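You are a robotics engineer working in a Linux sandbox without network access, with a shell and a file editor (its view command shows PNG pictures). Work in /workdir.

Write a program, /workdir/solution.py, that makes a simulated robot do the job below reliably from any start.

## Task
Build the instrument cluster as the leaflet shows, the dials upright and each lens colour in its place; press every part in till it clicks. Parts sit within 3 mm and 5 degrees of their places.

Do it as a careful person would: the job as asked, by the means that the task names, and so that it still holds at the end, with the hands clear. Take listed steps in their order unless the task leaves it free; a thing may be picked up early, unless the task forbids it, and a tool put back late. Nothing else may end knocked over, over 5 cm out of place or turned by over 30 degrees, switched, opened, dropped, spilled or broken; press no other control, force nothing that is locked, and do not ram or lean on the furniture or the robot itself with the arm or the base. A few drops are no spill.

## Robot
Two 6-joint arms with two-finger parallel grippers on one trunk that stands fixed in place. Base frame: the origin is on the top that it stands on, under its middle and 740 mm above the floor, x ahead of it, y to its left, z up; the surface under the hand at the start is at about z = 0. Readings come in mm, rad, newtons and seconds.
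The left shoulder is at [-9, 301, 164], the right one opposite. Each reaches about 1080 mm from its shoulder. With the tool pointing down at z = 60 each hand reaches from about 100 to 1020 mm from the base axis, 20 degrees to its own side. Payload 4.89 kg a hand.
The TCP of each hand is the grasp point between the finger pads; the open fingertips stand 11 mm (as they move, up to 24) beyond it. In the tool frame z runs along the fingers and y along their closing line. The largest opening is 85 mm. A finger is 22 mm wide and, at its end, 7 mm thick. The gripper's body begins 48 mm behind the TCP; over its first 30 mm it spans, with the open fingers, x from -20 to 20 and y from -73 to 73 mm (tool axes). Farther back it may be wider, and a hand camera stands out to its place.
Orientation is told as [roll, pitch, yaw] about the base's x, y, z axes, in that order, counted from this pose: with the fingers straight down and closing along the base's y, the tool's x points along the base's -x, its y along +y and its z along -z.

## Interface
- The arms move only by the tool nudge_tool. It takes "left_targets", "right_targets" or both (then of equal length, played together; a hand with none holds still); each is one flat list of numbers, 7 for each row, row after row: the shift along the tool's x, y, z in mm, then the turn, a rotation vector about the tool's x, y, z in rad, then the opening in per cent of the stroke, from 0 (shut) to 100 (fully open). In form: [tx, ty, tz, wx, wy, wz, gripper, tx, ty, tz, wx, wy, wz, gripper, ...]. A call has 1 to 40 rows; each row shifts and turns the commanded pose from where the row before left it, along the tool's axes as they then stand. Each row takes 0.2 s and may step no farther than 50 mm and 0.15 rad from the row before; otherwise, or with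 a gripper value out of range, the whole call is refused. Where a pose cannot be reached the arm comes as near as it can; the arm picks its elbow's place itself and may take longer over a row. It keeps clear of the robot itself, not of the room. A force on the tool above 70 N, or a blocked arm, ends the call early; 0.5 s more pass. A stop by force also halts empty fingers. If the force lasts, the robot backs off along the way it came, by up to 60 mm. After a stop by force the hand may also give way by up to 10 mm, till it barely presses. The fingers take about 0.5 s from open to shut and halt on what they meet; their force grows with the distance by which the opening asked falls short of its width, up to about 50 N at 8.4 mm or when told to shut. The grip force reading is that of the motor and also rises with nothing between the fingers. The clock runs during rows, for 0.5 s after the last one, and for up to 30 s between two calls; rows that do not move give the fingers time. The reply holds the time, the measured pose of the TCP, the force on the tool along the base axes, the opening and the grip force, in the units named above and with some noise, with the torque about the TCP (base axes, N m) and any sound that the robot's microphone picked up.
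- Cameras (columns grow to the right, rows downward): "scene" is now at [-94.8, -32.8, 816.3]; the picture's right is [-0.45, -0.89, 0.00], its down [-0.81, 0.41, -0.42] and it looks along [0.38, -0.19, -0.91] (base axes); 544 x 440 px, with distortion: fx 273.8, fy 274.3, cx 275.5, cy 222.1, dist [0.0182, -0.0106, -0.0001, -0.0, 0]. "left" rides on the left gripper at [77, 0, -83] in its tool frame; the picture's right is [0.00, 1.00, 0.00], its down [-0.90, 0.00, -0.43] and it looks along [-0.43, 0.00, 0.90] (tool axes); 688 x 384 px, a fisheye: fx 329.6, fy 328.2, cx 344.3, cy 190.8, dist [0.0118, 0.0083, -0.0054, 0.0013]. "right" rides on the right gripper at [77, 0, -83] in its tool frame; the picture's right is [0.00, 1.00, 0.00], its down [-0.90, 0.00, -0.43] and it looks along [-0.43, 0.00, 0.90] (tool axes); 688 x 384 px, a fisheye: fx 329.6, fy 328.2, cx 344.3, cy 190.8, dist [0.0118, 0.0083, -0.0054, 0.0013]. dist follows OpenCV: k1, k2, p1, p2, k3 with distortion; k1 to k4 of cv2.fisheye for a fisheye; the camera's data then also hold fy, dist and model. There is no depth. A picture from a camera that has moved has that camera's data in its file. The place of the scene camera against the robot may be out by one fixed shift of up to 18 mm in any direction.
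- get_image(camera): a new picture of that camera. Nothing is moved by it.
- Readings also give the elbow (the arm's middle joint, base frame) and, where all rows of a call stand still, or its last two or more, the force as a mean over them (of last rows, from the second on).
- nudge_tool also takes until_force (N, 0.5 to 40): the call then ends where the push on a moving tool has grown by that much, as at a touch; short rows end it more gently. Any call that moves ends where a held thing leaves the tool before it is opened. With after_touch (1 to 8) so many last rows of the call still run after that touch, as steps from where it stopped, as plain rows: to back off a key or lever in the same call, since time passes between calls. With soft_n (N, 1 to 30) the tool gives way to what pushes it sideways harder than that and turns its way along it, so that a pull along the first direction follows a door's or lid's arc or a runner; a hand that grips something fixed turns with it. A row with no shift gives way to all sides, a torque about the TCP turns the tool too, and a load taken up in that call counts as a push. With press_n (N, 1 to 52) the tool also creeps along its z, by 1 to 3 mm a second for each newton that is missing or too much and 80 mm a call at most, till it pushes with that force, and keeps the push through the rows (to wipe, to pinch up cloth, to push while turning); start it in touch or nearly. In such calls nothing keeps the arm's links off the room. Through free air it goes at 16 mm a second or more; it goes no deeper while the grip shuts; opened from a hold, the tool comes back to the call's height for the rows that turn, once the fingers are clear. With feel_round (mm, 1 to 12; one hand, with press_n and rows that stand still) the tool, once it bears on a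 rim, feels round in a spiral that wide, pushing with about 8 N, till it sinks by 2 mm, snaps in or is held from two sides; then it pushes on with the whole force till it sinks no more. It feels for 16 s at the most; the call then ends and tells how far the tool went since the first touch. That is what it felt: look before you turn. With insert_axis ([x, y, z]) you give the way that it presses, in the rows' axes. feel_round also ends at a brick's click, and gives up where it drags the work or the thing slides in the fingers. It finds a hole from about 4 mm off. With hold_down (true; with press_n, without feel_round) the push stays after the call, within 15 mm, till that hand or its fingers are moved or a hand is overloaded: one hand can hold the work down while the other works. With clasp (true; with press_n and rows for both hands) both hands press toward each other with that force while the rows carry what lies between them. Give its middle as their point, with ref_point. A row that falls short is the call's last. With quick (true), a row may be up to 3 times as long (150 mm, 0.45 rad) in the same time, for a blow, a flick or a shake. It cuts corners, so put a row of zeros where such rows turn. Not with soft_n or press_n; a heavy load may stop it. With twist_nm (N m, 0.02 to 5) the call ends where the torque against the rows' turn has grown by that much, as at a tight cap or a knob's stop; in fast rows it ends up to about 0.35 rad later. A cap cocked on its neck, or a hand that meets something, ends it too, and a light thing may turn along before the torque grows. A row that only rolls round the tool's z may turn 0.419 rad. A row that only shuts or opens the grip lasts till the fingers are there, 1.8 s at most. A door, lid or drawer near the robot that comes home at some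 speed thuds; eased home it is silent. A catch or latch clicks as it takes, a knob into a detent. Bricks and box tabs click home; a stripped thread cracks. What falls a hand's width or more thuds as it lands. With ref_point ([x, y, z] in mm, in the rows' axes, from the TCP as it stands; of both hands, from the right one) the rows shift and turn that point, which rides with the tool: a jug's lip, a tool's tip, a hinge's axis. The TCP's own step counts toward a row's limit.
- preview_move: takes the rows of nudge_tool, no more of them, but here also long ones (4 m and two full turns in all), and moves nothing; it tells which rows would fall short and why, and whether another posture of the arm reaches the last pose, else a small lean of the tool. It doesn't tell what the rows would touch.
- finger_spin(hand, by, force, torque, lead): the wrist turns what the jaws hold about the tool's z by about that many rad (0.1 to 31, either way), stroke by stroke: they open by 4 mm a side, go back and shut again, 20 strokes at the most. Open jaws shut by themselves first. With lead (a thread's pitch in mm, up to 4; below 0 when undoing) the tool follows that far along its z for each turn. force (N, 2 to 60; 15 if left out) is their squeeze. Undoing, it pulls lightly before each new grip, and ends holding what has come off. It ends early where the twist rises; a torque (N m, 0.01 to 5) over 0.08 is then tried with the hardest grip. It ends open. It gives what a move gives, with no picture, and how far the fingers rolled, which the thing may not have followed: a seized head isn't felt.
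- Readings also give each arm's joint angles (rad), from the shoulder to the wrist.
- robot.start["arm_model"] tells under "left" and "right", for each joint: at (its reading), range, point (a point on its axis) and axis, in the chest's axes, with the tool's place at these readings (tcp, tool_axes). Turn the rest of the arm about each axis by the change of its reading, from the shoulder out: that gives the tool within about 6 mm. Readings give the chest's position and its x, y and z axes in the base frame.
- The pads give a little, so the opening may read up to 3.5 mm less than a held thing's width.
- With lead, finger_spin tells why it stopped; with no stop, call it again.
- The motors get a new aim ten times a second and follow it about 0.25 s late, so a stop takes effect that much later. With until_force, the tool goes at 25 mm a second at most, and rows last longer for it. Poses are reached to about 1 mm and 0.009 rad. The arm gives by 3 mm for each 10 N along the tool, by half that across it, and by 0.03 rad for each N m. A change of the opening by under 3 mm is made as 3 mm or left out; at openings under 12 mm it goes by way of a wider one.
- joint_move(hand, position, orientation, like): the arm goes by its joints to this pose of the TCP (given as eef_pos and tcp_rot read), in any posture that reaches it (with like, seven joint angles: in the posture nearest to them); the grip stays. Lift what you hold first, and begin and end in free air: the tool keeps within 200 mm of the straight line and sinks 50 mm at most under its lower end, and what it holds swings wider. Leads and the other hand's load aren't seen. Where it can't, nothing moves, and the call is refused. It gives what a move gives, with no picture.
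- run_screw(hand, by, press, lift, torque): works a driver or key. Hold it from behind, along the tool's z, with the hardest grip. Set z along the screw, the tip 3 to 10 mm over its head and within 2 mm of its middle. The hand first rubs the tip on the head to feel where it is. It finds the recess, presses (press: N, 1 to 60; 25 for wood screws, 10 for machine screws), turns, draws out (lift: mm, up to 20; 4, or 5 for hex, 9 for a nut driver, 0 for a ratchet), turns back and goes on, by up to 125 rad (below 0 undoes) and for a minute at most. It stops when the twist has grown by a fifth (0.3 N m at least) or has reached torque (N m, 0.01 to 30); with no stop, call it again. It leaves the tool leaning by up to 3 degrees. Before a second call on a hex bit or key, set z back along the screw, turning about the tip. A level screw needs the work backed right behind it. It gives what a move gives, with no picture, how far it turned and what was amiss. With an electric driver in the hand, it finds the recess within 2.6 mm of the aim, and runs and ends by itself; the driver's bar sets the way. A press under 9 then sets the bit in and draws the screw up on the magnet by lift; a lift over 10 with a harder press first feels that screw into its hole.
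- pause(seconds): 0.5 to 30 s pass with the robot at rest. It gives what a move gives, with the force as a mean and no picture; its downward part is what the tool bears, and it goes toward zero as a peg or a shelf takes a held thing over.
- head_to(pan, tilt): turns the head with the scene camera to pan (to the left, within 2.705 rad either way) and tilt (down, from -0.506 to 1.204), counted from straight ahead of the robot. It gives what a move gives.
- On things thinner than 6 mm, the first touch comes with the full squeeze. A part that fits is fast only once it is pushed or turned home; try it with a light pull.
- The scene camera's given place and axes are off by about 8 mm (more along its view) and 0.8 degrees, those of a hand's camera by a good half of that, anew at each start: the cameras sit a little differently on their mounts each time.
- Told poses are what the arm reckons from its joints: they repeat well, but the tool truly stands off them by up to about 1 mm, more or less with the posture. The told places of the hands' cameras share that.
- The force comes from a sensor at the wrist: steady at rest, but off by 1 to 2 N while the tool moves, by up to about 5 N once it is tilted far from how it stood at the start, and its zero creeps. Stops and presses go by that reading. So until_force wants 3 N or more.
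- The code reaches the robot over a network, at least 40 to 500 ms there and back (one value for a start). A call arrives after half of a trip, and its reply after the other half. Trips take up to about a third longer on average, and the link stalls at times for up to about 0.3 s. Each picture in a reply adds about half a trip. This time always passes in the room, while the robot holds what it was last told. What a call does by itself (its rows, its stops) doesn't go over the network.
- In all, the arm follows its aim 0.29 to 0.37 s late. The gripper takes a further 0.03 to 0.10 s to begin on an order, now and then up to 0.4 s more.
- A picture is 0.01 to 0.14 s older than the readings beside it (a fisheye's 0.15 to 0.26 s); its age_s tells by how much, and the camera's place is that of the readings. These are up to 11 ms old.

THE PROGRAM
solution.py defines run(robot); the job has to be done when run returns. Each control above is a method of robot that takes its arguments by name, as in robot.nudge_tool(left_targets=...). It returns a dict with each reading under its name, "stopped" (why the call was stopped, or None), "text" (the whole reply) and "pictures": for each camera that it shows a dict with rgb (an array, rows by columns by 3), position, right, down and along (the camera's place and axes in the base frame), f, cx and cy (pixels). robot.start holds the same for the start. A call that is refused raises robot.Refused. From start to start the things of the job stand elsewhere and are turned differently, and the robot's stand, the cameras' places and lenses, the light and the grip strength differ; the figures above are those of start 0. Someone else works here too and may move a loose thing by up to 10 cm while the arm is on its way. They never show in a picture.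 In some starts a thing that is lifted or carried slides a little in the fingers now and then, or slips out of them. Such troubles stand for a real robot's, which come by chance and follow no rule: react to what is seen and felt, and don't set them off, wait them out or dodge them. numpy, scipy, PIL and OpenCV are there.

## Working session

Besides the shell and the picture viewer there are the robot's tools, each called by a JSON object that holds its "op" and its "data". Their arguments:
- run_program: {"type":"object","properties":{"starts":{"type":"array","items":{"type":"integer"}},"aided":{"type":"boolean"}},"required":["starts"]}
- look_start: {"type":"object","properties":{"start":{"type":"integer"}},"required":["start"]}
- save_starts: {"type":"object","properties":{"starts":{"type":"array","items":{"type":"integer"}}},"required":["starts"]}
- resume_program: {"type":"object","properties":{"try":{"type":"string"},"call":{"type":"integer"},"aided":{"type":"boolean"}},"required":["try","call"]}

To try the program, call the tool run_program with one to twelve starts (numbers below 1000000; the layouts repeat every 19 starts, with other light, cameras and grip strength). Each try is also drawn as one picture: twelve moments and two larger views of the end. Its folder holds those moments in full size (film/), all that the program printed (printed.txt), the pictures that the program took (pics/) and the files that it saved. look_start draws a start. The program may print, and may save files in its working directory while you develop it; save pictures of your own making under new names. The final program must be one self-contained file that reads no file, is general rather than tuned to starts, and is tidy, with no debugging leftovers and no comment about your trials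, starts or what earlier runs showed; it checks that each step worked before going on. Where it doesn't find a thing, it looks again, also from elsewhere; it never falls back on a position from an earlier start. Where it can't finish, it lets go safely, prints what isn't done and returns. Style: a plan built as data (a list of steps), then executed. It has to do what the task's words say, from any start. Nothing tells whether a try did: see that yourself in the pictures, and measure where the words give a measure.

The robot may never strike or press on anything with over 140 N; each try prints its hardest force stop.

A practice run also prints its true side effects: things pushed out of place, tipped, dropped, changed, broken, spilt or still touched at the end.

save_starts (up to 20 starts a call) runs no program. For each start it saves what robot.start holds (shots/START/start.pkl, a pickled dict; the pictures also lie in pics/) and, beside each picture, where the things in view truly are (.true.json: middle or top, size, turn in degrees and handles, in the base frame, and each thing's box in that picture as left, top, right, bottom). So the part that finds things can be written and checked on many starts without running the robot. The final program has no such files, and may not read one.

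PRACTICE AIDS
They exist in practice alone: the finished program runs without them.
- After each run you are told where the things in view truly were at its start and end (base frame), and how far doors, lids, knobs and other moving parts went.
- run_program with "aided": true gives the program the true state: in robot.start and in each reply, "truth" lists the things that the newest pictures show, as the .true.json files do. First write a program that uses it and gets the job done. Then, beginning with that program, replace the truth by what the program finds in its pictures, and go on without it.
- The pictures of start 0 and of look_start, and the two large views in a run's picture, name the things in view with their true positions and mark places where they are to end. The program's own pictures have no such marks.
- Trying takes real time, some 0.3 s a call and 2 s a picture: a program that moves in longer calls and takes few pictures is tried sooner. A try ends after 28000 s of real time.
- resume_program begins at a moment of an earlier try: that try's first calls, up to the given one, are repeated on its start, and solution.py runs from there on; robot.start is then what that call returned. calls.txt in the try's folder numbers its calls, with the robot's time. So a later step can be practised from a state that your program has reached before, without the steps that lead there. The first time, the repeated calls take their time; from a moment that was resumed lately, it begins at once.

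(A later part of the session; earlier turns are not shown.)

```bash
cd /workdir && cat src/f_bench.py src/g_plan.py src/h_work.py
```

```text
# ---------------------------------------------------------------------------------------------
# What is on the bench, and how much room it leaves
# ---------------------------------------------------------------------------------------------

MAP = Grid((-120, -860), (780, 300), 5.0)
LEAFLET_SLOPE = 1.6
SURE = 0.6


class Bench:
    """Fixed things (housing, rack, parts put in), loose parts, and the rest as nameless clutter.

    Hints are doubtful sightings: worth a closer look if no sure one is left, but no obstacles."""

    def __init__(self):
        self.floor, self.fixed, self.loose, self.hints = 0.0, [], [], []
        self.heights = self.clutter = None

    def notice(self, views, middle=None, half=300.0):
        """Bring the loose parts up to date round a place, or else under each picture's camera; give those seen."""
        views = [view.without(self.fixed[0]) for view in views]
        seen = [(part.score - apart(part.place, view.place) / 1500, part)
                for view, kind in itertools.product(views, LOOSE_KINDS)
                for part in recognise(view, kind, view.place + [40, 0, 0] if middle is None else middle, half, self.floor)]
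        old = [(part.score - 0.1, part) for part in self.loose + self.hints
               if not any(new.kind is part.kind and new.score > SURE and new.overlaps(part) for _, new in seen)]
        kept = []
        for _, part in sorted(seen + old, key=lambda pair: -pair[0] - (pair[1].score > SURE)):
            if not any(part.overlaps(other) for other in self.fixed + kept) and not any(is_gone(view, part) for view in views):
                kept.append(part)
        self.loose, self.hints = [part for part in kept if part.score > SURE], [part for part in kept if part.score <= SURE]
        if self.clutter is not None:
            self.heap_up(self.heights * ~self.shadow([0, 0, 1e6]))
        return [part for _, part in seen if part in self.loose]

    def best(self, kind):
        return max((part for part in self.loose + self.hints if part.kind is kind), key=lambda part: part.score, default=None)

    def forget(self, part):
        self.loose, self.hints = ([other for other in parts if other is not part] for parts in (self.loose, self.hints))

    def shadow(self, eye):
        """Mask of the map's cells that known things hide from an eye."""
        mask = np.zeros(MAP.points().shape[:2], np.uint8)
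        for part in self.fixed + self.loose:
            rays = carry(part.frame, part.kind.shape[:, :3]) - eye
            cells = MAP.index(eye + rays * (self.floor - eye[2]) / rays[:, 2:])
            cv2.fillConvexPoly(mask, cv2.convexHull(np.int32(cells[:, ::-1])), 1)
        return ndimage.binary_dilation(mask, iterations=2)

    def map_clutter(self, views):
        """Whatever is neither bench nor known is taken for a heap; wide paper at the back for a leaflet."""
        bare = strange = paper = np.zeros(MAP.points().shape[:2], bool)
        for view in views:
            channels, clear = view.flatten(MAP, self.floor)
            unknown = clear & ~self.shadow(view.place)
            bare = bare | clear & (shade("bench", channels) > 0.5)
            strange, paper = strange | unknown, paper | unknown & (shade("grey", channels) > 0.5)
        strange = ndimage.binary_opening(strange & ~bare, np.ones((2, 2)))
        heaps = np.minimum(strange * 10 + 1.6 * ndimage.distance_transform_edt(strange, MAP.cell), 60)
        behind = MAP.points()[..., 0] > self.fixed[0].place[0] + 100
        leaflets = np.maximum.accumulate(ndimage.binary_opening(paper & strange & behind, np.ones((2, 12))), 0)
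        self.heap_up(np.clip(LEAFLET_SLOPE * MAP.cell * np.cumsum(leaflets, 0), heaps, 290))

    def heap_up(self, heights):
        if not np.array_equal(heights, self.heights):
            solid = heights[..., None] > np.arange(0, 400, MAP.cell)
            self.heights, self.clutter = heights, ndimage.distance_transform_edt(~solid, MAP.cell) - MAP.cell / 2

    def distance(self, points, but=None):
        """How far each point is from the nearest thing but one, exact up to some 60 mm."""
        cells = (points - [*MAP.low, self.floor]) / MAP.cell
        result = ndimage.map_coordinates(self.clutter, cells.T, order=1, mode="nearest")
        for part in self.fixed + self.loose:
            near = np.linalg.norm(points - part.place, axis=1) < part.kind.radius + 70
            if near.any() and part is not but:
                result[near] = np.minimum(result[near], part.distance(points[near]))
        return result

    def room(self, shape, but=None):
        """The least room round a set of balls. Fingertips may come near the bench; large balls keep a margin."""
        radii = shape[:, 3] + 0.6 * np.clip(shape[:, 3] - 5, 0, 12)
        return (np.minimum(self.distance(shape[:, :3], but), shape[:, 2] - self.floor + 4.5) - radii).min()


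# ---------------------------------------------------------------------------------------------
# The plan, as the leaflet shows it, and the choice of grips and ways
# ---------------------------------------------------------------------------------------------

@dataclass(eq=False)
class Step:
    """One part to put in: the leaflet's picture, the place in the housing's frame, the underside's height, the push."""
    picture: int
    kind: Kind
    where: str
    place: tuple
    height: float
    push: float
    keyed: bool = False
    hover: float = 15.0


LENS_ROW = [ORANGE_LENS, GREEN_LENS, BLUE_LENS, RED_LENS, ORANGE_LENS]
PLAN = [
    *(Step(1, BULB, f"socket {n + 1}", SOCKETS[n], 20.0, 42) for n in (4, 3, 2, 1, 0)),
    Step(2, SPEEDOMETER, "the left well", LEFT_WELL, 15.5, 48, keyed=True),
    Step(2, FUEL_GAUGE, "the right well", RIGHT_WELL, 15.5, 48, keyed=True),
    Step(3, COVER, "the housing", (0, 0), 21.5, 48, keyed=True, hover=30),
    Step(4, LARGE_BEZEL, "the left window", LEFT_WELL, 43.5, 45),
    Step(4, SMALL_BEZEL, "the right window", RIGHT_WELL, 43.5, 45),
    *(Step(5, LENS_ROW[n], f"hole {n + 1}", SOCKETS[n], 42.5, 35) for n in (1, 3, 0, 2, 4)),
]
AMPLE_ROOM = 5.0
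TAKING, LETTING_GO = (5, 8, 14), (4, 7, 11)


@dataclass(eq=False)
class Stance:
    """A grip on a part: the tool's pose, its way up, the fingers' opening, their room and the arm's own freedom."""
    part: Part
    grip: Grip
    tool: np.ndarray
    way_up: np.ndarray
    opening: float
    room: float
    freedom: float
    score: float

    def above(self, height):
        return shifted(self.tool, height * self.way_up)

    @property
    def lookout(self):
        """From where the camera sees the part."""
        return shifted(self.above(45), -25 * self.tool[:3, 2])


def load_shape(kind, grip):
    return placed(inverse(grip.hold), kind.shape)


class Planner:
    def __init__(self, linkage, bench):
        self.linkage, self.bench, self.tried, self.rested = linkage, bench, [], []

    def stance(self, part, grip, gapes=TAKING):
        """Rate a grip on a part, with the best of the openings; None if the arm cannot stand so."""
        gapes, but = (gapes, None) if grip.drag is None else ((0,), part)
        tool, shape = part.frame @ grip.hold, gripper_shape(grip.width + gapes[-1])
        freedom = min(self.linkage.room(tool, shape), 30)
        if freedom <= 0 or self.bench.room(self.linkage.links(tool)[1]) < 3:
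            return None
        for way_up in (UP, tool[:3, 2] / tool[2, 2]):
            higher = self.linkage.room(shifted(tool, 45 * way_up), shape)
            if higher > min(freedom - 1, 10):
                break
        freedom = min(freedom, higher)
        if freedom <= 0:
            return None
        room, gape = max((min(self.bench.room(placed(tool, gripper_shape(grip.width + gape)), but),
                              gape / 2 or AMPLE_ROOM, AMPLE_ROOM), gape) for gape in gapes)
        failures = sum(other.grip.width == grip.width and np.linalg.norm(other.tool[:3, 3] - tool[:3, 3]) < 10
                       and np.linalg.norm(turn_between(other.tool, tool)) < 0.3 for other in self.tried)
        score = (room + freedom / 10 - 3 * abs(grip.lean) - 2 * grip.edge - 4 * failures
                 - 0.1 * abs(self.linkage.posture(tool)[5]))
        return Stance(part, grip, tool, way_up, grip.width + gape, room, freedom, score)

    def ranked(self, pairs, gapes=TAKING):
        stances = (self.stance(part, grip, gapes) for part, grip in pairs)
        return sorted((stance for stance in stances if stance and stance.room > -0.5), key=lambda stance: -stance.score)

    def picks(self, part, fits):
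        return self.ranked((part, grip) for grip in part.kind.grips if grip.fits == fits)

    def presses(self, part, leans=(0,)):
        """Stances with the fingertips on top of a part."""
        point, height, opening = part.kind.top
        top = inverse(part.frame) @ pose(carry(part.frame, point) + height * UP)
        return self.ranked((part, replace(grip, hold=top @ grip.hold, drag=np.zeros(3)))
                           for grip in grips((0, 0), opening, 0, ANY_YAW, leans, rise=0.01))

    def drags(self, part):
        """Stances to draw a hemmed-in part to where the fingers have room; a bulb slides only endwise."""
        stances, outline = self.presses(part, LEANS), carry(part.frame, part.kind.shape[:, :3])
        least = min(self.bench.distance(outline, part).min(), 2) - 1.5
        for length, yaw in itertools.product((20, 40, 70), ENDWISE if part.kind is BULB else ANY_YAW[::2]):
            drag = length * heading(part.yaw + yaw)
            if self.bench.distance(np.linspace(outline, outline + drag, 8).reshape(-1, 3), part).min() < least:
                continue
            frame, part.frame = part.frame, shifted(part.frame, drag)
            roomy = any(stance.room > 3 and stance.freedom > 20 for stance in self.picks(part, False))
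            ends = [self.stance(part, stance.grip) for stance in stances[:12]] if roomy else []
            part.frame = frame
            for stance in [stance for stance, end in zip(stances, ends) if end and end.room > 2][:3]:
                yield replace(stance, grip=replace(stance.grip, drag=drag))

    def seats(self, step, grip):
        """The stances in which a part, held so, is home; best first."""
        frames = [self.bench.fixed[0].frame @ pose([*step.place, step.height], about_z(yaw)) @ step.kind.upright
                  for yaw in ([0.0] if step.keyed else ANY_YAW)]
        return self.ranked([(Part(step.kind, frame), grip) for frame in frames], LETTING_GO)

    def takes(self, step, part):
        """Stances to take a part in: first those that serve to put it in, the cramped ones last."""
        def serves(stance):
            return not stance.grip.fits or any(seat.room > 0.3 and seat.freedom > 10 for seat in self.seats(step, stance.grip))

        direct = self.picks(part, True)
        best = [stance for stance in direct if stance.room >= 2.4 and not self.tried]
        yield from filter(serves, best)
        others = sorted((stance for stance in direct + self.picks(part, False) if stance not in best),
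                        key=lambda stance: -stance.score - stance.grip.fits)
        good = [stance for stance in others if stance.room >= 1.2 and stance.score > 0][:12]
        yield from filter(serves, good)
        yield from itertools.islice(self.drags(part), 9)
        yield from filter(serves, (stance for stance in others if stance not in good))

    def rests(self, kind, grip, near):
        """Stances to lay a held part down in, where it can be taken again with a grip that fits."""
        spots = Grid((140, -600), (460, 100), 20.0).points(self.bench.floor).reshape(-1, 3)
        free = self.bench.distance(spots + 3 * UP) - min(kind.radius, 55)
        reach = np.linalg.norm((spots - self.linkage.shoulder)[:, :2], axis=1)
        cost = 0.15 * np.maximum(340 - reach, 0) + 0.03 * np.linalg.norm(spots - near, axis=1) - np.minimum(free, 45)
        cost += 25 * (cdist(spots, np.reshape(self.rested, (-1, 3))) < 70).sum(1)
        for index in (index for index in np.argsort(cost) if free[index] > 6):
            parts = [Part(kind, pose(spots[index], about_z(yaw)), 1.0) for yaw in ANY_YAW[::2]]
            parts = [part for part in parts if self.bench.distance(carry(part.frame, kind.shape[:, :3])).min() > 6]
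            for stance in self.ranked([(part, grip) for part in parts], LETTING_GO):
                again = (self.stance(stance.part, other, (14,)) for other in kind.grips if other.fits)
                if stance.room > 3 and any(other and other.room > 4 and other.freedom > 25 for other in again):
                    yield stance

    def ways(self, start, goal, shape):
        """Ways up, across and down to the goal that keep clear of everything; the lowest first."""
        def raised(tool, height):
            ends = placed(tool, shape)
            return shifted(tool, max(0.0, self.bench.floor + height - (ends[:, 2] - ends[:, 3]).min()) * UP)

        def stretched(tool):
            return self.linkage.tool(np.maximum(self.linkage.posture(tool), [-np.inf, 300] + [-np.inf] * 4))

        def clear(tool):
            return (self.bench.room(np.vstack([placed(tool, shape), self.linkage.links(tool)[1]])) > 8
                    and self.linkage.room(tool, shape) > 0)

        for roundabout, height in itertools.product((False, True), (40, 60, 80, 120, 180)):
            first, last = raised(start, height), raised(goal, height)
            corners = [first, stretched(first), stretched(last), last] if roundabout else [first, last]
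            way = [first] + [tool for ends in zip(corners, corners[1:]) for tool in self.linkage.swing(*ends)]
            if all(map(clear, way)):
                yield [first, *way, last, goal]


# ---------------------------------------------------------------------------------------------
# Doing the work
# ---------------------------------------------------------------------------------------------

CAMERA_PLACE, CAMERA_AXIS = np.array([77.0, 0.0, -83.0]), np.array([-0.43, 0.0, 0.903])
SURVEY = [(420, -480), (420, -250), (420, -20), (240, 0), (120, -10), (90, -200), (240, -250), (240, -480), (130, -570)]
SURVEY_SHIFTS = [(0, 0), (30, 50), (-20, -40)]
HOUSING_LOOKS = [(0, 0.1, 230), (0, 0.45, 180), (0.8, 0.6, 210), (1.57, 0, 190), (1.2, 0.3, 200),
                 (0, -0.15, 200), (-0.8, 0.6, 210), (-1.57, 0, 190), (-1.2, 0.3, 200)]
PARKED = pose([310, 680, 340], attitude(1.0))
TRIES = 8
HARDEST_PUSH = 52


def aimed(camera_place, axes):
    return pose(camera_place - axes @ CAMERA_PLACE, axes)


def overhead(place):
    """Poses with the camera straight over a place."""
    return [aimed(place + 190 * UP, attitude(yaw, lean)) for lean in (0.25, 0.5) for yaw in (0, 0.8, -0.8, 1.6)]


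class Assembler:
    def __init__(self, robot):
        self.robot, self.hand, self.linkage = robot, Hand(robot, "right"), Linkage(robot.start, "right")
        self.camera, self.bench = Camera(), Bench()
        self.planner = Planner(self.linkage, self.bench)
        self.kind = self.grip = None
        self.done, self.surveys_left = {}, []

    # Moving and looking

    def shape(self):
        if self.grip:
            return np.vstack([gripper_shape(self.grip.width), load_shape(self.kind, self.grip)])
        return gripper_shape(self.hand.opening)

    def move(self, *goals, **options):
        if not self.hand.move(*goals, **options):
            raise Trouble(self.hand.stopped)

    def go(self, goal, then=()):
        """Move to the goal, if there is a way and the poses after it can be reached too."""
        if not self.grip and self.bench.room(placed(goal, self.shape())) < 3:
            return False
        for way in itertools.islice(self.planner.ways(self.hand.aim, goal, self.shape()), 3):
            if self.hand.can_go([*way, *then]):
                self.move(*way, rest=1)
                return True
        return False

    def touch(self, by):
        """Move slowly until something resists."""
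        self.hand.move(shifted(self.hand.aim, by), step=3, until_force=5)

    def push(self, force, by=0.0, rest=9, **options):
        """Bear straight down with this force, standing still or going along."""
        down = [float(share) for share in -self.hand.aim[2, :3]]
        self.hand.move(shifted(self.hand.aim, by), step=3, rest=rest, press_n=force, insert_axis=down, **options)

    def ease_off(self):
        self.hand.move(self.hand.pose, step=3)

    def rise(self, height):
        """Go straight up; coming off a thing may stop the first move."""
        goal = shifted(self.hand.aim, height * UP)
        if not self.hand.move(goal, step=10):
            self.hand.move(goal, step=10)

    def look(self):
        self.move(self.hand.aim)
        tool = self.hand.pose
        shape = np.vstack([*self.linkage.links(tool), self.linkage.others, placed(tool, gripper_shape(round(self.hand.width)))])
        return View(self.robot.get_image(camera="right")["pictures"]["right"], tool, self.camera, shape)

    def survey(self, shift):
        """Pictures of the whole bench from above."""
        self.move(shifted(self.hand.aim, max(0, 130 - self.hand.aim[2, 3]) * UP), opening=STROKE)
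        views = []
        for place in SURVEY:
            way = self.linkage.swing(self.hand.aim, aimed(np.r_[np.add(place, shift), 330], attitude(0, 0.25)))
            if self.hand.can_go(way):
                self.move(*way, rest=1)
                views.append(self.look())
        return views

    def park_left_arm(self):
        hand, linkage = Hand(self.robot, "left"), Linkage(self.robot.start, "left")
        raised = shifted(hand.pose, max(0, PARKED[2, 3] - hand.pose[2, 3]) * UP)
        hand.move(raised, *linkage.swing(raised, PARKED), rest=1)
        self.linkage.others = np.vstack([HEAD_POST, linkage.links(hand.pose)[0]])

    def prepare(self):
        """Find the housing, calibrate the camera on it and map the bench."""
        self.park_left_arm()
        views = self.survey(SURVEY_SHIFTS[0])
        housing = self.find(HOUSING, views, np.array([320.0, -280.0]), 200)
        self.bench.fixed = [housing]
        refine(housing, views, (8, 5))
        self.bench.map_clutter(views)
        close = []
        for yaw, lean, distance in HOUSING_LOOKS:
            axes = attitude(yaw, lean)
            if self.go(aimed(housing.place + 15 * UP - distance * axes @ CAMERA_AXIS, axes)):
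                close.append(self.look())
        if refine(housing, views + close, (14, 9, 5, 3, 2, 2), calibrate=True) < 0.4:
            raise Trouble("the housing does not look as it should")
        self.bench.floor = housing.place[2]
        self.bench.fixed.append(self.find(RACK, views, housing.place - [110, 0, 0], 80))
        refine(self.bench.fixed[1], views)
        self.bench.notice(views)
        self.bench.map_clutter(views + close)

    def find(self, kind, views, middle, half):
        nearest = sorted(views, key=lambda view: apart(view.place, middle))[:4]
        found = [part for view in nearest for part in candidates(view, kind, middle, half, self.bench.floor, 0.2)]
        if not found:
            raise Trouble(f"the {kind.name} is not to be seen")
        return max(found, key=lambda part: part.score)

    # Taking a part

    def seek(self, kind):
        while not self.bench.best(kind):
            if not self.surveys_left:
                raise Trouble("it is not to be seen")
            self.bench.notice(self.survey(self.surveys_left.pop(0)))
        return self.bench.best(kind)

    def sight(self, part):
        """Look for a part where it was: from here, and if that leaves a doubt, from straight above it."""
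        def find_again():
            view = self.look()
            seen = [new for new in self.bench.notice([view], part.place, 110) if new.kind is part.kind]
            return next((new for new in seen if new.overlaps(part)), None), is_gone(view, part)

        found, gone = find_again()
        if not found and not gone and any(self.go(tool) for tool in overhead(part.place)):
            found, gone = find_again()
        if not found:
            self.bench.forget(part)
        return found

    def approach(self, step):
        """Come over a part and look at it until the grip chosen still suits what the picture shows."""
        part = None
        for _ in range(5):
            part = part or self.seek(step.kind)
            self.hand.opening = 70.0
            stance = next((stance for stance in itertools.islice(self.planner.takes(step, part), 40)
                           if self.go(stance.lookout, then=[stance.above(40), stance.tool])), None)
            if not stance:
                self.bench.forget(part)
                raise Trouble("the hand cannot get at it")
            part = self.sight(part)
            now = part and self.planner.stance(part, stance.grip)
            if now and now.room > min(stance.room - 1, 2) and np.linalg.norm(turn_between(now.tool, stance.tool)) < 0.3:
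                if apart(self.hand.aim[:3, 3], stance.lookout[:3, 3]) < 3 or self.go(now.lookout):
                    return now
        raise Trouble("it is never where it was seen")

    def come_down(self, stance):
        above = stance.above(stance.part.kind.height + 8)
        self.planner.tried.append(stance)
        self.move(stance.above(45), opening=stance.opening)
        self.move(above, rest=1)
        self.hand.settle(above, inverse(stance.grip.hold)[:3, 3], np.clip(stance.room / 5, 0.4, 1.0))
        self.touch((stance.tool[2, 3] - self.hand.pose[2, 3]) * stance.way_up)
        if self.hand.pose[2, 3] > stance.tool[2, 3] + 2.5:
            raise Trouble("the fingers came down on something")

    def drag(self, stance):
        self.come_down(stance)
        self.push(8, rest=5)
        self.push(8, by=stance.grip.drag, rest=1)
        self.ease_off()
        self.rise(20)
        stance.part.frame = shifted(stance.part.frame, stance.grip.drag)

    def take(self, stance):
        part, grip = stance.part, stance.grip
        self.come_down(stance)
        self.move(self.hand.aim, opening=0, rest=1)
        width = self.hand.width
        if abs(width - grip.width) > 2.5:
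            self.move(self.hand.aim, opening=stance.opening, rest=1)
            self.move(stance.above(30), step=10)
            raise Trouble(f"the fingers closed to {width:.0f} mm instead of {grip.width:.0f}")
        inside = inverse(self.hand.pose) @ part.frame
        inside[1, 3] = inverse(grip.hold)[1, 3]
        self.kind, self.grip = part.kind, Grip(inverse(inside), grip.width, grip.lean, grip.fits)
        self.bench.forget(part)
        self.planner.tried.clear()
        self.draw_clear()

    def draw_clear(self):
        """Draw the load from under the overhang of the arm's base before it is lifted."""
        outward = (placed(self.hand.aim, self.shape())[:, :3] - self.linkage.shoulder) * [1, 1, 0]
        distances = np.linalg.norm(outward, axis=1)
        lacking = BASE_OVERHANG + 6 - distances.min()
        if lacking > 0:
            raised = shifted(self.hand.aim, 2 * UP)
            self.move(raised, shifted(raised, lacking * outward[distances.argmin()] / distances.min()), step=8)

    # Putting it down or in

    def lower(self, stances, hover):
        """Go over the first of the stances that can be reached, and down till something touches."""
        for stance in itertools.islice(stances, 12):
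            above = shifted(stance.tool, hover * UP)
            if self.go(above, then=[stance.tool]):
                self.hand.settle(above, inverse(stance.grip.hold)[:3, 3])
                self.touch(-(hover + 4) * UP)
                if self.grip and self.hand.width < self.grip.width - 5:
                    raise Trouble("it slipped out of the fingers")
                return stance
        raise Trouble("the hand cannot get there")

    def release(self, stance):
        self.move(self.hand.aim, opening=stance.opening, rest=1)
        self.kind = self.grip = None
        self.rise(25)

    def lay_down(self):
        stance = self.lower(self.planner.rests(self.kind, self.grip, self.hand.aim[:3, 3]), 12)
        self.release(stance)
        self.bench.loose.append(stance.part)
        self.planner.rested.append(stance.part.place)

    def put_in(self, step):
        """Feel the held part into its place and push; give the part as it stands, and whether it clicked."""
        clicks = self.hand.clicks
        stance = self.lower(self.planner.seats(step, self.grip), step.hover)
        self.push(step.push, feel_round=4)
        if self.hand.clicks == clicks:
            self.push(HARDEST_PUSH)
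        self.ease_off()
        if self.hand.clicks == clicks and self.hand.pose[2, 3] > stance.tool[2, 3] + 3:
            raise Trouble("it does not enter")
        self.release(stance)
        self.bench.fixed.append(stance.part)
        return stance.part, self.hand.clicks > clicks

    def press_home(self, part):
        """Push a part that stands in its place with the fingertips; tell whether it is home then."""
        clicks = self.hand.clicks
        self.move(self.hand.aim, opening=part.kind.top[2], rest=1)
        stance = self.lower(self.planner.presses(part), 14)
        self.push(HARDEST_PUSH)
        self.ease_off()
        self.rise(4)
        self.touch(-8 * UP)
        proud = self.hand.pose[2, 3] - stance.tool[2, 3]
        self.rise(25)
        return self.hand.clicks > clicks or abs(proud) < 1.2

    def recover(self):
        """Rise clear; lay down what is still held."""
        if self.grip and self.hand.width < self.grip.width - 5:
            self.kind = self.grip = None
        self.rise(30)
        if self.grip:
            self.lay_down()

    def fit(self, step):
        stance = self.approach(step)
        if stance.grip.drag is not None:
            return self.drag(stance)
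        self.take(stance)
        if not self.grip.fits:
            return self.lay_down()
        pops = self.hand.pops
        part, clicked = self.put_in(step)
        if (not clicked or self.hand.pops > pops) and not self.press_home(part):
            self.bench.fixed.remove(part)
            raise Trouble("it did not click")
        self.done[step] = part
        if self.hand.pops > pops:
            for other, neighbour in list(self.done.items())[:-1]:
                if other.picture == step.picture and not self.press_home(neighbour):
                    self.bench.fixed.remove(self.done.pop(other))

    def carry_out(self, step):
        self.surveys_left, self.planner.rested = list(SURVEY_SHIFTS), []
        for _ in range(TRIES):
            if not (self.grip or self.surveys_left or self.bench.best(step.kind)):
                break
            try:
                self.recover() if self.grip else self.fit(step)
            except Trouble as trouble:
                print(f"The {step.kind.name} for {step.where}: {trouble}.")
                self.recover()
            if step in self.done:
                return
        raise Trouble(f"the {step.kind.name} would not go into {step.where}")

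    def withdraw(self):
        """Let go of what is still held, as low as it will go, and take the hand clear."""
        if self.grip:
            self.touch(-self.hand.aim[2, 3] * UP)
            self.hand.move(self.hand.aim, opening=self.grip.width + 8, rest=1)
        self.rise(max(0, 180 - self.hand.aim[2, 3]))


def run(robot):
    assembler = Assembler(robot)
    try:
        assembler.prepare()
        while len(assembler.done) < len(PLAN):
            assembler.carry_out(next(step for step in PLAN if step not in assembler.done))
    except (Trouble, robot.Refused) as trouble:
        print(f"Stopped: {trouble}.")
    assembler.withdraw()
    for step in PLAN:
        if step not in assembler.done:
            print(f"Not done: the {step.kind.name} is not in {step.where}.")
```

```bash
cd /workdir && cat dev/t_log.py dev/lg.sh dev/resume.sh dev/build.sh dev/data.py dev/d1.py dev/ed.py; ls runs | tail -30; df -h . | tail -1; nproc
```

```text
import pickle, time, re
DEV = dict(pics=True); RESUME = None
plain_run = run
def run(robot):
    log = open('log.txt', 'w'); rec = []; states = {}; state = dict(n=0, clock=0, truth=None)
    def L(*a): print('%4d %5.0f' % (state['n'], state['clock']), *a, file=log, flush=True)
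    class R:
        start = robot.start; Refused = robot.Refused
        def __getattr__(s, name):
            def f(**k):
                r = getattr(robot, name)(**k); state['n'] += 1; state['clock'] = r.get('clock', state['clock'])
                if name == 'get_image':
                    state['truth'] = r.get('truth'); h = A.hand
                    rec.append(dict(n=state['n'], tool=h.pose, pic=r['pictures'][k['camera']], truth=r.get('truth'), width=h.width, tag=state.pop('tag', 'look'),
                                    kind=A.kind and A.kind.name, hold=A.grip and A.grip.hold, mount=A.camera.mount))
                elif name == 'nudge_tool':
                    snd = re.findall(r'heard[^\n]*', r['text']); opt = {x: y for x, y in k.items() if 'targets' not in x and x != 'insert_axis'}
                    if r['stopped'] or snd or 'press_n' in opt:
                        L('   ', opt, np.round(r['right_eef_pos'], 1), 'F', np.round(r['right_wrist_force']), 'w', r['right_grip_width'], snd, (r['stopped'] or '')[:150])
                elif name == 'preview_move' and 'every row is in reach' not in r['text']:
                    L('    preview:', r['text'][:130].replace('\n', ' '))
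                return r
            return f
    if RESUME:
        R.start = dict(RESUME['start'], **robot.start); state['n'] = RESUME['n']
    A = Assembler(R())
    import builtins; globals()['print'] = lambda *a, file=None, flush=True: builtins.print(*a, file=file, flush=True) or file or L('  SAY', *a)
    def peek(tag, kind, frame):
        if not state['truth'] or not DEV['pics']: return
        state['tag'] = tag; A.robot.get_image(camera='right'); t = state['truth']; t = t['things'] if isinstance(t, dict) else t
        h = 6 if kind is BULB else kind.height / 2; c = carry(frame, [0, 0, h]); t = [x for x in t or [] if kind.name in x['name']]
        if t:
            x = min(t, key=lambda x: np.linalg.norm(np.array(x['centre']) - c))
            L('   ', tag, 'truth-belief', np.round(np.array(x['centre']) - c, 1), 'z', x['foot_top_z'], 'yaw', x['yaw'], 'bel', round(np.degrees(np.arctan2(frame[1, 0], frame[0, 0]))), 'w', A.hand.width)
    def wrap_(name, after=None, before=None):
        f = getattr(A, name)
        def g(*a, **k):
            if before: before(*a)
            r = f(*a, **k)
            if after: after(r, *a)
            return r
        setattr(A, name, g)
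    D = lambda u: 'at %s az%d lean%.2f w%d fit%d edge%d room%.1f free%d' % (str(u.part.place.round().astype(int)) + ('' if u.grip.drag is None else ' DRAG%s' % u.grip.drag.round()), np.degrees(np.arctan2(u.tool[1, 1], u.tool[0, 1])) - 90, u.grip.lean, u.grip.width, u.grip.fits, u.grip.edge, u.room, u.freedom)
    held = lambda: A.hand.pose @ inverse(A.grip.hold)
    def save(st):
        L('STEP', st.kind.name, st.where); b = A.bench; ser = lambda ps: [(p.kind.name, p.frame, p.score) for p in ps]
        states[state['n']] = dict(step=PLAN.index(st), cam=(A.camera.mount, A.camera.tints), floor=b.floor, fixed=ser(b.fixed), loose=ser(b.loose), hints=ser(b.hints), done=[(PLAN.index(k), b.fixed.index(p)) for k, p in A.done.items()], heights=b.heights.astype('f2'), aim=A.hand.aim, opening=A.hand.opening, shoulder=A.linkage.shoulder, others=A.linkage.others)
    wrap_('carry_out', before=save)
    wrap_('approach', lambda r, *a: L('  take', D(r), 'score %.2f' % r.part.score))
    wrap_('take', lambda r, *a: (L('  gripped', A.hand.width), DEV.get('all') and peek('gripped', A.kind, held())))
    wrap_('lower', lambda r, *a: L('  lowered', D(r), 'miss', (A.hand.pose[:3, 3] - r.tool[:3, 3]).round(1)))
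    wrap_('press_home', lambda r, p: L('  PRESS_HOME', p.kind.name, r))
    wrap_('release', lambda r, u: DEV.get('all') and peek('released', u.part.kind, u.part.frame), lambda u: L('  release miss', (held()[:3, 3] - u.part.place).round(1), 'F', A.hand.force.round()))
    st0 = A.hand.settle
    def settle(goal, point, *a):
        m = []; mv = A.hand.move
        def rec_(*x, **k):
            m.append((*(carry(goal, point) - carry(A.hand.pose, point))[:2].round(1), *(turn_between(A.hand.pose, goal) * 1000).round())); return mv(*x, **k)
        A.hand.move = rec_
        try: st0(goal, point, *a)
        finally: del A.hand.move
        DEV.setdefault('settle', []).append(m); pickle.dump(DEV['settle'], open('settle.pkl', 'wb'))
    A.hand.settle = settle
    wrap_('recover', before=lambda: L('  RECOVER'))
    wrap_('survey', before=lambda *a: L('  SURVEY'))
    try: main(A)
    finally:
        pickle.dump(rec, open('rec.pkl', 'wb')); pickle.dump(states, open('states.pkl', 'wb')); print('calls', state['n'], 'clock', state['clock'], 'cpu', round(time.process_time()))
def restore(A):
    S = RESUME; K = {k.name: k for k in LOOSE_KINDS + [HOUSING, RACK]}; b = A.bench; de = lambda ps: [Part(K[n], f, s) for n, f, s in ps]
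    A.camera.mount, A.camera.tints = S['cam']; b.floor = S['floor']; b.fixed, b.loose, b.hints = de(S['fixed']), de(S['loose']), de(S['hints'])
    b.heap_up(S['heights'].astype(float)); A.hand.aim, A.hand.opening, A.linkage.shoulder = S['aim'], S['opening'], S['shoulder']
    A.linkage.others = S.get('others', HEAD_POST)
    A.done = {PLAN[k]: b.fixed[i] for k, i in S.get('done', [])}
def main(A):
    global Assembler
    if RESUME: restore(A); A.prepare = lambda: None
    del PLAN[DEV.get('last', 99):]
    Assembler = lambda robot: A
    plain_run(A.robot)
#!/bin/bash
# lg.sh RUN : condensed log
for d in /workdir/runs/$1*; do echo "== $d"; sed -e 's/stopped in row [0-9]* (right hand): //; s/the force on the tool changed.*/TOUCH/; s/it sank and bears.*/SANK/; s/truth-belief/t-b/; s/   */ /g; s/; the commanded.*//' $d/log.txt | awk '/preview:/{n++; if(n>2) next} !/preview:/{if(n>2) print "   ("n" previews)"; n=0} {print}' | cut -c1-200; done
#!/bin/bash
# resume.sh RUN CALL [LASTSTEP] [extra file]
cd /workdir; python3 - "$@" <<'P'
import sys,glob,pickle,base64,zlib
d=sorted(glob.glob('runs/'+sys.argv[1]+'*'))[-1]; S=pickle.load(open(d+'/states.pkl','rb'))[int(sys.argv[2])]; S['n']=int(sys.argv[2])
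st=pickle.load(open('shots/0/start.pkl','rb')); S['start']={k:st[k] for k in ('arm_model','chest position','chest axes')}
open('/tmp/res.py','w').write("import base64,zlib\nRESUME=pickle.loads(zlib.decompress(base64.b64decode(%r)))\n"%base64.b64encode(zlib.compress(pickle.dumps(S)))+("DEV['last']=%s\n"%sys.argv[3] if len(sys.argv)>3 else ''))
P
dev/build.sh dev/t_log.py /tmp/res.py $4
#!/bin/bash
cd /workdir
cat src/*.py > dev/prog.py
if [ -n "$1" ]; then cat dev/prog.py "$@" > solution.py; else cp dev/prog.py solution.py; fi
python3 -m py_compile solution.py && wc -l solution.py
import glob,pickle,json,os,sys
from prog import *
from tools import save,grid as tile
START=pickle.load(open('/workdir/shots/0/start.pkl','rb')); LK=Linkage(START,"right")
def survey_runs(): return {int(f.split('start')[1].split('/')[0]):f for f in sorted(glob.glob('/workdir/runs/01[345]_*/survey.pkl'))}
def mkview(T,p,mount,w=85):
    return View(p,T,mount,np.vstack([*LK.links(T),HEAD_POST,placed(T,gripper_shape(w))]))
def survey(s):
    o=pickle.load(open(survey_runs()[s],'rb')); m=Camera(); V=[mkview(T,p,m) for T,p,_ in o]; tr={}
    for _,_,t in o:
        t=t['things'] if isinstance(t,dict) else t
        for x in t: tr[(x['name'],tuple(x['centre']))]=x
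    return V,list(tr.values())
def u8(a): return np.clip(a,0,255).astype(np.uint8)
def up(a): return np.ascontiguousarray(a[::-1,::-1])
def close(s,run='016'):
    o=pickle.load(open(f'/workdir/runs/{run}_start{s}/close.pkl','rb')); m=Camera(); tr={}
    for _,_,t,_ in o:
        t=t['things'] if isinstance(t,dict) else t
        for x in t: tr[(x['name'],tuple(x['centre']))]=x
    return [(mkview(T,p,m),tag,T) for T,p,_,tag in o],list(tr.values())
KINDS={k.name:k for k in (BULB,SPEEDOMETER,FUEL_GAUGE,LARGE_BEZEL,SMALL_BEZEL,ORANGE_LENS,GREEN_LENS,BLUE_LENS,RED_LENS,COVER)}
def kind_of(n): return KINDS.get(n.replace('warning ','').replace('cluster ',''))
def true_part(t):
    k=kind_of(t['name']); cen=np.array(t['centre'],float); a=np.radians(t['yaw']+90)
    if k.needle: cen-=2*heading(a)
    if k is COVER: cen-=heading(a)
    if k is BULB: a-=np.pi/2
    return Part(k,pose([cen[0],cen[1],t['foot_top_z'][0]],about_z(a)))
def vis(v,mode='cool'):
    c=v.channels
    if mode=='cool': return u8(np.dstack([128+c[...,1]*200]*3))
    l=c[...,0]+4.75; d=c[...,1]-0.42; g=c[...,2]+0.05; r=np.stack([-d/2-g/3,2*g/3,d/2-g/3],-1); e=np.exp(r); return u8(e/e.mean(-1,keepdims=True)*np.exp(l)[...,None]-6)
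def overlay(v,p,size=300,span=4,mode='cool',mag=1.25):
    pts=np.vstack([r.outline(carry(inverse(p.frame),v.place)) for r in p.kind.rims]); px=v.project(carry(p.frame,pts))
    c=(px.max(0)+px.min(0))/2; h=(px.max(0)-px.min(0)).max()/2*mag
    g=np.stack(np.meshgrid(np.linspace(-h,h,size),np.linspace(-h,h,size)),-1)+c
    im=cv2.remap(vis(v,mode),g.astype('f4'),None,cv2.INTER_CUBIC); f=lambda q:tuple(int(x) for x in ((q-c+h)/(2*h)*(size-1)).round())
    for q in px: cv2.circle(im,f(q),1,(255,0,0),-1)
    for q in trace(v,p,span)[1]: cv2.circle(im,f(q),1,(0,255,0),-1)
    return up(im)
def calibrated(s):
    V,tr=close(s); H=candidates(V[3][0],HOUSING,np.array([330,-250.]),60)[0]
    refine(H,[v for v,tag,_ in V if tag=='survey'],(6,4)); sh=refine(H,[v for v,tag,_ in V if tag in('survey','housing')],(14,9,5,3,2,2),True)
    return V,tr,H,sh
def prep_file(s):
    return sorted(glob.glob(f'/workdir/runs/*_start{s}/prep.pkl'))[-1]
def prep(s):
    """views (calibrated), truth, housing"""
    o=pickle.load(open(prep_file(s),'rb')); m=Camera(); V=[mkview(x[0],x[1],m,round(x[3])) for x in o]; tr={}
    for x in o:
        t=x[2]; t=t['things'] if isinstance(t,dict) else t
        for y in t or []: tr[(y['name'],tuple(y['centre']))]=y
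    a=Assembler.__new__(Assembler); a.bench=Bench(); f=f'/tmp/cal{s}.pkl'
    if os.path.exists(f): m.mount,F,RF=pickle.load(open(f,'rb'))
    else:
        H=a.find(HOUSING,V[:9],np.array([320.,-280]),200); refine(H,V[:9],(8,5)); refine(H,V,(14,9,5,3,2,2),True); F=H.frame; a.bench.floor=F[2,3]
        R=a.find(RACK,V[:9],H.place-[110,0,0],80); refine(R,V[:9]); RF=R.frame; pickle.dump((m.mount,F,RF),open(f,'wb'))
    a.bench.floor=F[2,3]; a.bench.fixed=[Part(HOUSING,F),Part(RACK,RF)]
    return V,list(tr.values()),a.bench
def rec(run):
    d=sorted(glob.glob('/workdir/runs/'+run+'*'))[-1]; return pickle.load(open(d+'/rec.pkl','rb'))
def rviews(R):
    m=Camera(); V=[mkview(r['tool'],r['pic'],m,round(r['width'])) for r in R]; m.mount=R[-1]['mount']; return V
def things(r):
    t=r['truth']; return (t['things'] if isinstance(t,dict) else t) or []
def sheet(ims,n):
    ims=list(ims); ims+=[ims[0]*0]*(-len(ims)%n); cv2.imwrite('/workdir/pics/a.png',np.vstack([np.hstack(ims[i:i+n]) for i in range(0,len(ims),n)])[...,::-1])
def bench_of(run,n):
    d=sorted(glob.glob('/workdir/runs/'+run+'*'))[-1]; S=pickle.load(open(d+'/states.pkl','rb'))[n]; K={k.name:k for k in LOOSE_KINDS+[HOUSING,RACK]}; b=Bench(); de=lambda ps:[Part(K[n],f,s) for n,f,s in ps]
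    b.floor=S['floor']; b.fixed,b.loose,b.hints=de(S['fixed']),de(S['loose']),de(S['hints']); b.heap_up(S['heights'].astype(float)); return b,S
LKL=Linkage(START,"left"); LK.others=np.vstack([HEAD_POST,LKL.links(PARKED)[0]])
"""dry run of the planner on true layouts"""
from data import *
import time
from multiprocessing import Pool
cv2.setNumThreads(1)
def world(s):
    f=f'/tmp/w{s}.pkl'
    if not os.path.exists(f):
        V,tr,b=prep(s); pickle.dump((tr,b.floor,[p.frame for p in b.fixed]),open(f,'wb'))
    tr,floor,F=pickle.load(open(f,'rb')); b=Bench(); b.floor=floor; b.fixed=[Part(HOUSING,F[0]),Part(RACK,F[1])]
    b.loose=[true_part(t) for t in tr if kind_of(t['name'])]
    for p in b.loose: p.frame[2,3]=floor; p.score=1
    b.heap_up(pickle.load(open(f'/tmp/bench{s}.pkl','rb'))[1]*~b.shadow([0,0,1e6])); return b
def one(s):
    b=world(s); pl=Planner(LK,b); at=aimed(np.r_[300,-250,330.],attitude(0,.25)); out=[]; t0=time.time()
    def go(goal,shape):
        return next(pl.ways(at,goal,shape),None) is not None
    for st in PLAN:
        parts=[p for p in b.loose if p.kind is st.kind]; part=parts[0]; tag=st.kind.name[:3]
        for k in range(4):
            for t in itertools.islice(pl.takes(st,part),25):
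                lp=t.lookout
                if b.room(placed(lp,gripper_shape(70.)))>=3 and go(lp,gripper_shape(70.)): break
            else: tag+='!NOTAKE%s'%part.place[:2].round().astype(int).tolist(); b.forget(part); break
            if t.grip.drag is not None: part.frame=shifted(part.frame,t.grip.drag); tag+='D%d'%np.linalg.norm(t.grip.drag); continue
            b.forget(part); at=t.tool; sh=np.vstack([gripper_shape(t.grip.width),load_shape(st.kind,t.grip)])
            tag+=('F' if not t.grip.fits else '')+('(r%.1f)'%t.room if t.room<2 else '')
            for u in itertools.islice(pl.seats(st,t.grip) if t.grip.fits else pl.rests(st.kind,t.grip,at[:3,3]),12):
                if go(shifted(u.tool,13*UP),sh): break
            else: tag+='!NOPUT'; break
            at=shifted(u.tool,25*UP)
            if t.grip.fits: b.fixed.append(u.part); tag+='(s%.1f)'%u.room if u.room<1.5 else ''; break
            part=u.part; b.loose.append(part)
        out.append(tag)
    print(s,int(time.time()-t0),' '.join(out),flush=True)
if __name__=='__main__': Pool(2).map(one,list(map(int,sys.argv[1:])),1)
def sub(f,a,b,n=1):
    f='/workdir/src/'+f if '/' not in f else f
    s=open(f).read(); assert s.count(a)>=1,(f,a); open(f,'w').write(s.replace(a,b,n))
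def cut(f,a,b,new):
    f='/workdir/src/'+f if '/' not in f else f
    s=open(f).read(); i=s.index(a); j=s.index(b,i+1) if b else len(s); open(f,'w').write(s[:i]+new+s[j:])
019_start56
020_start60
021_start61
021_start62
022_start60
022_start61
023_start60
024_start60
025_start60
026_start64
026_start81
027_start63
027_start65
027_start66
027_start67
027_start68
027_start69
027_start70
027_start71
028_start65
029_start65
030_start72
030_start73
030_start74
030_start75
030_start76
030_start77
030_start78
030_start79
030_start80
/dev/vda        252G  4.2G   78G   6% /
2
```

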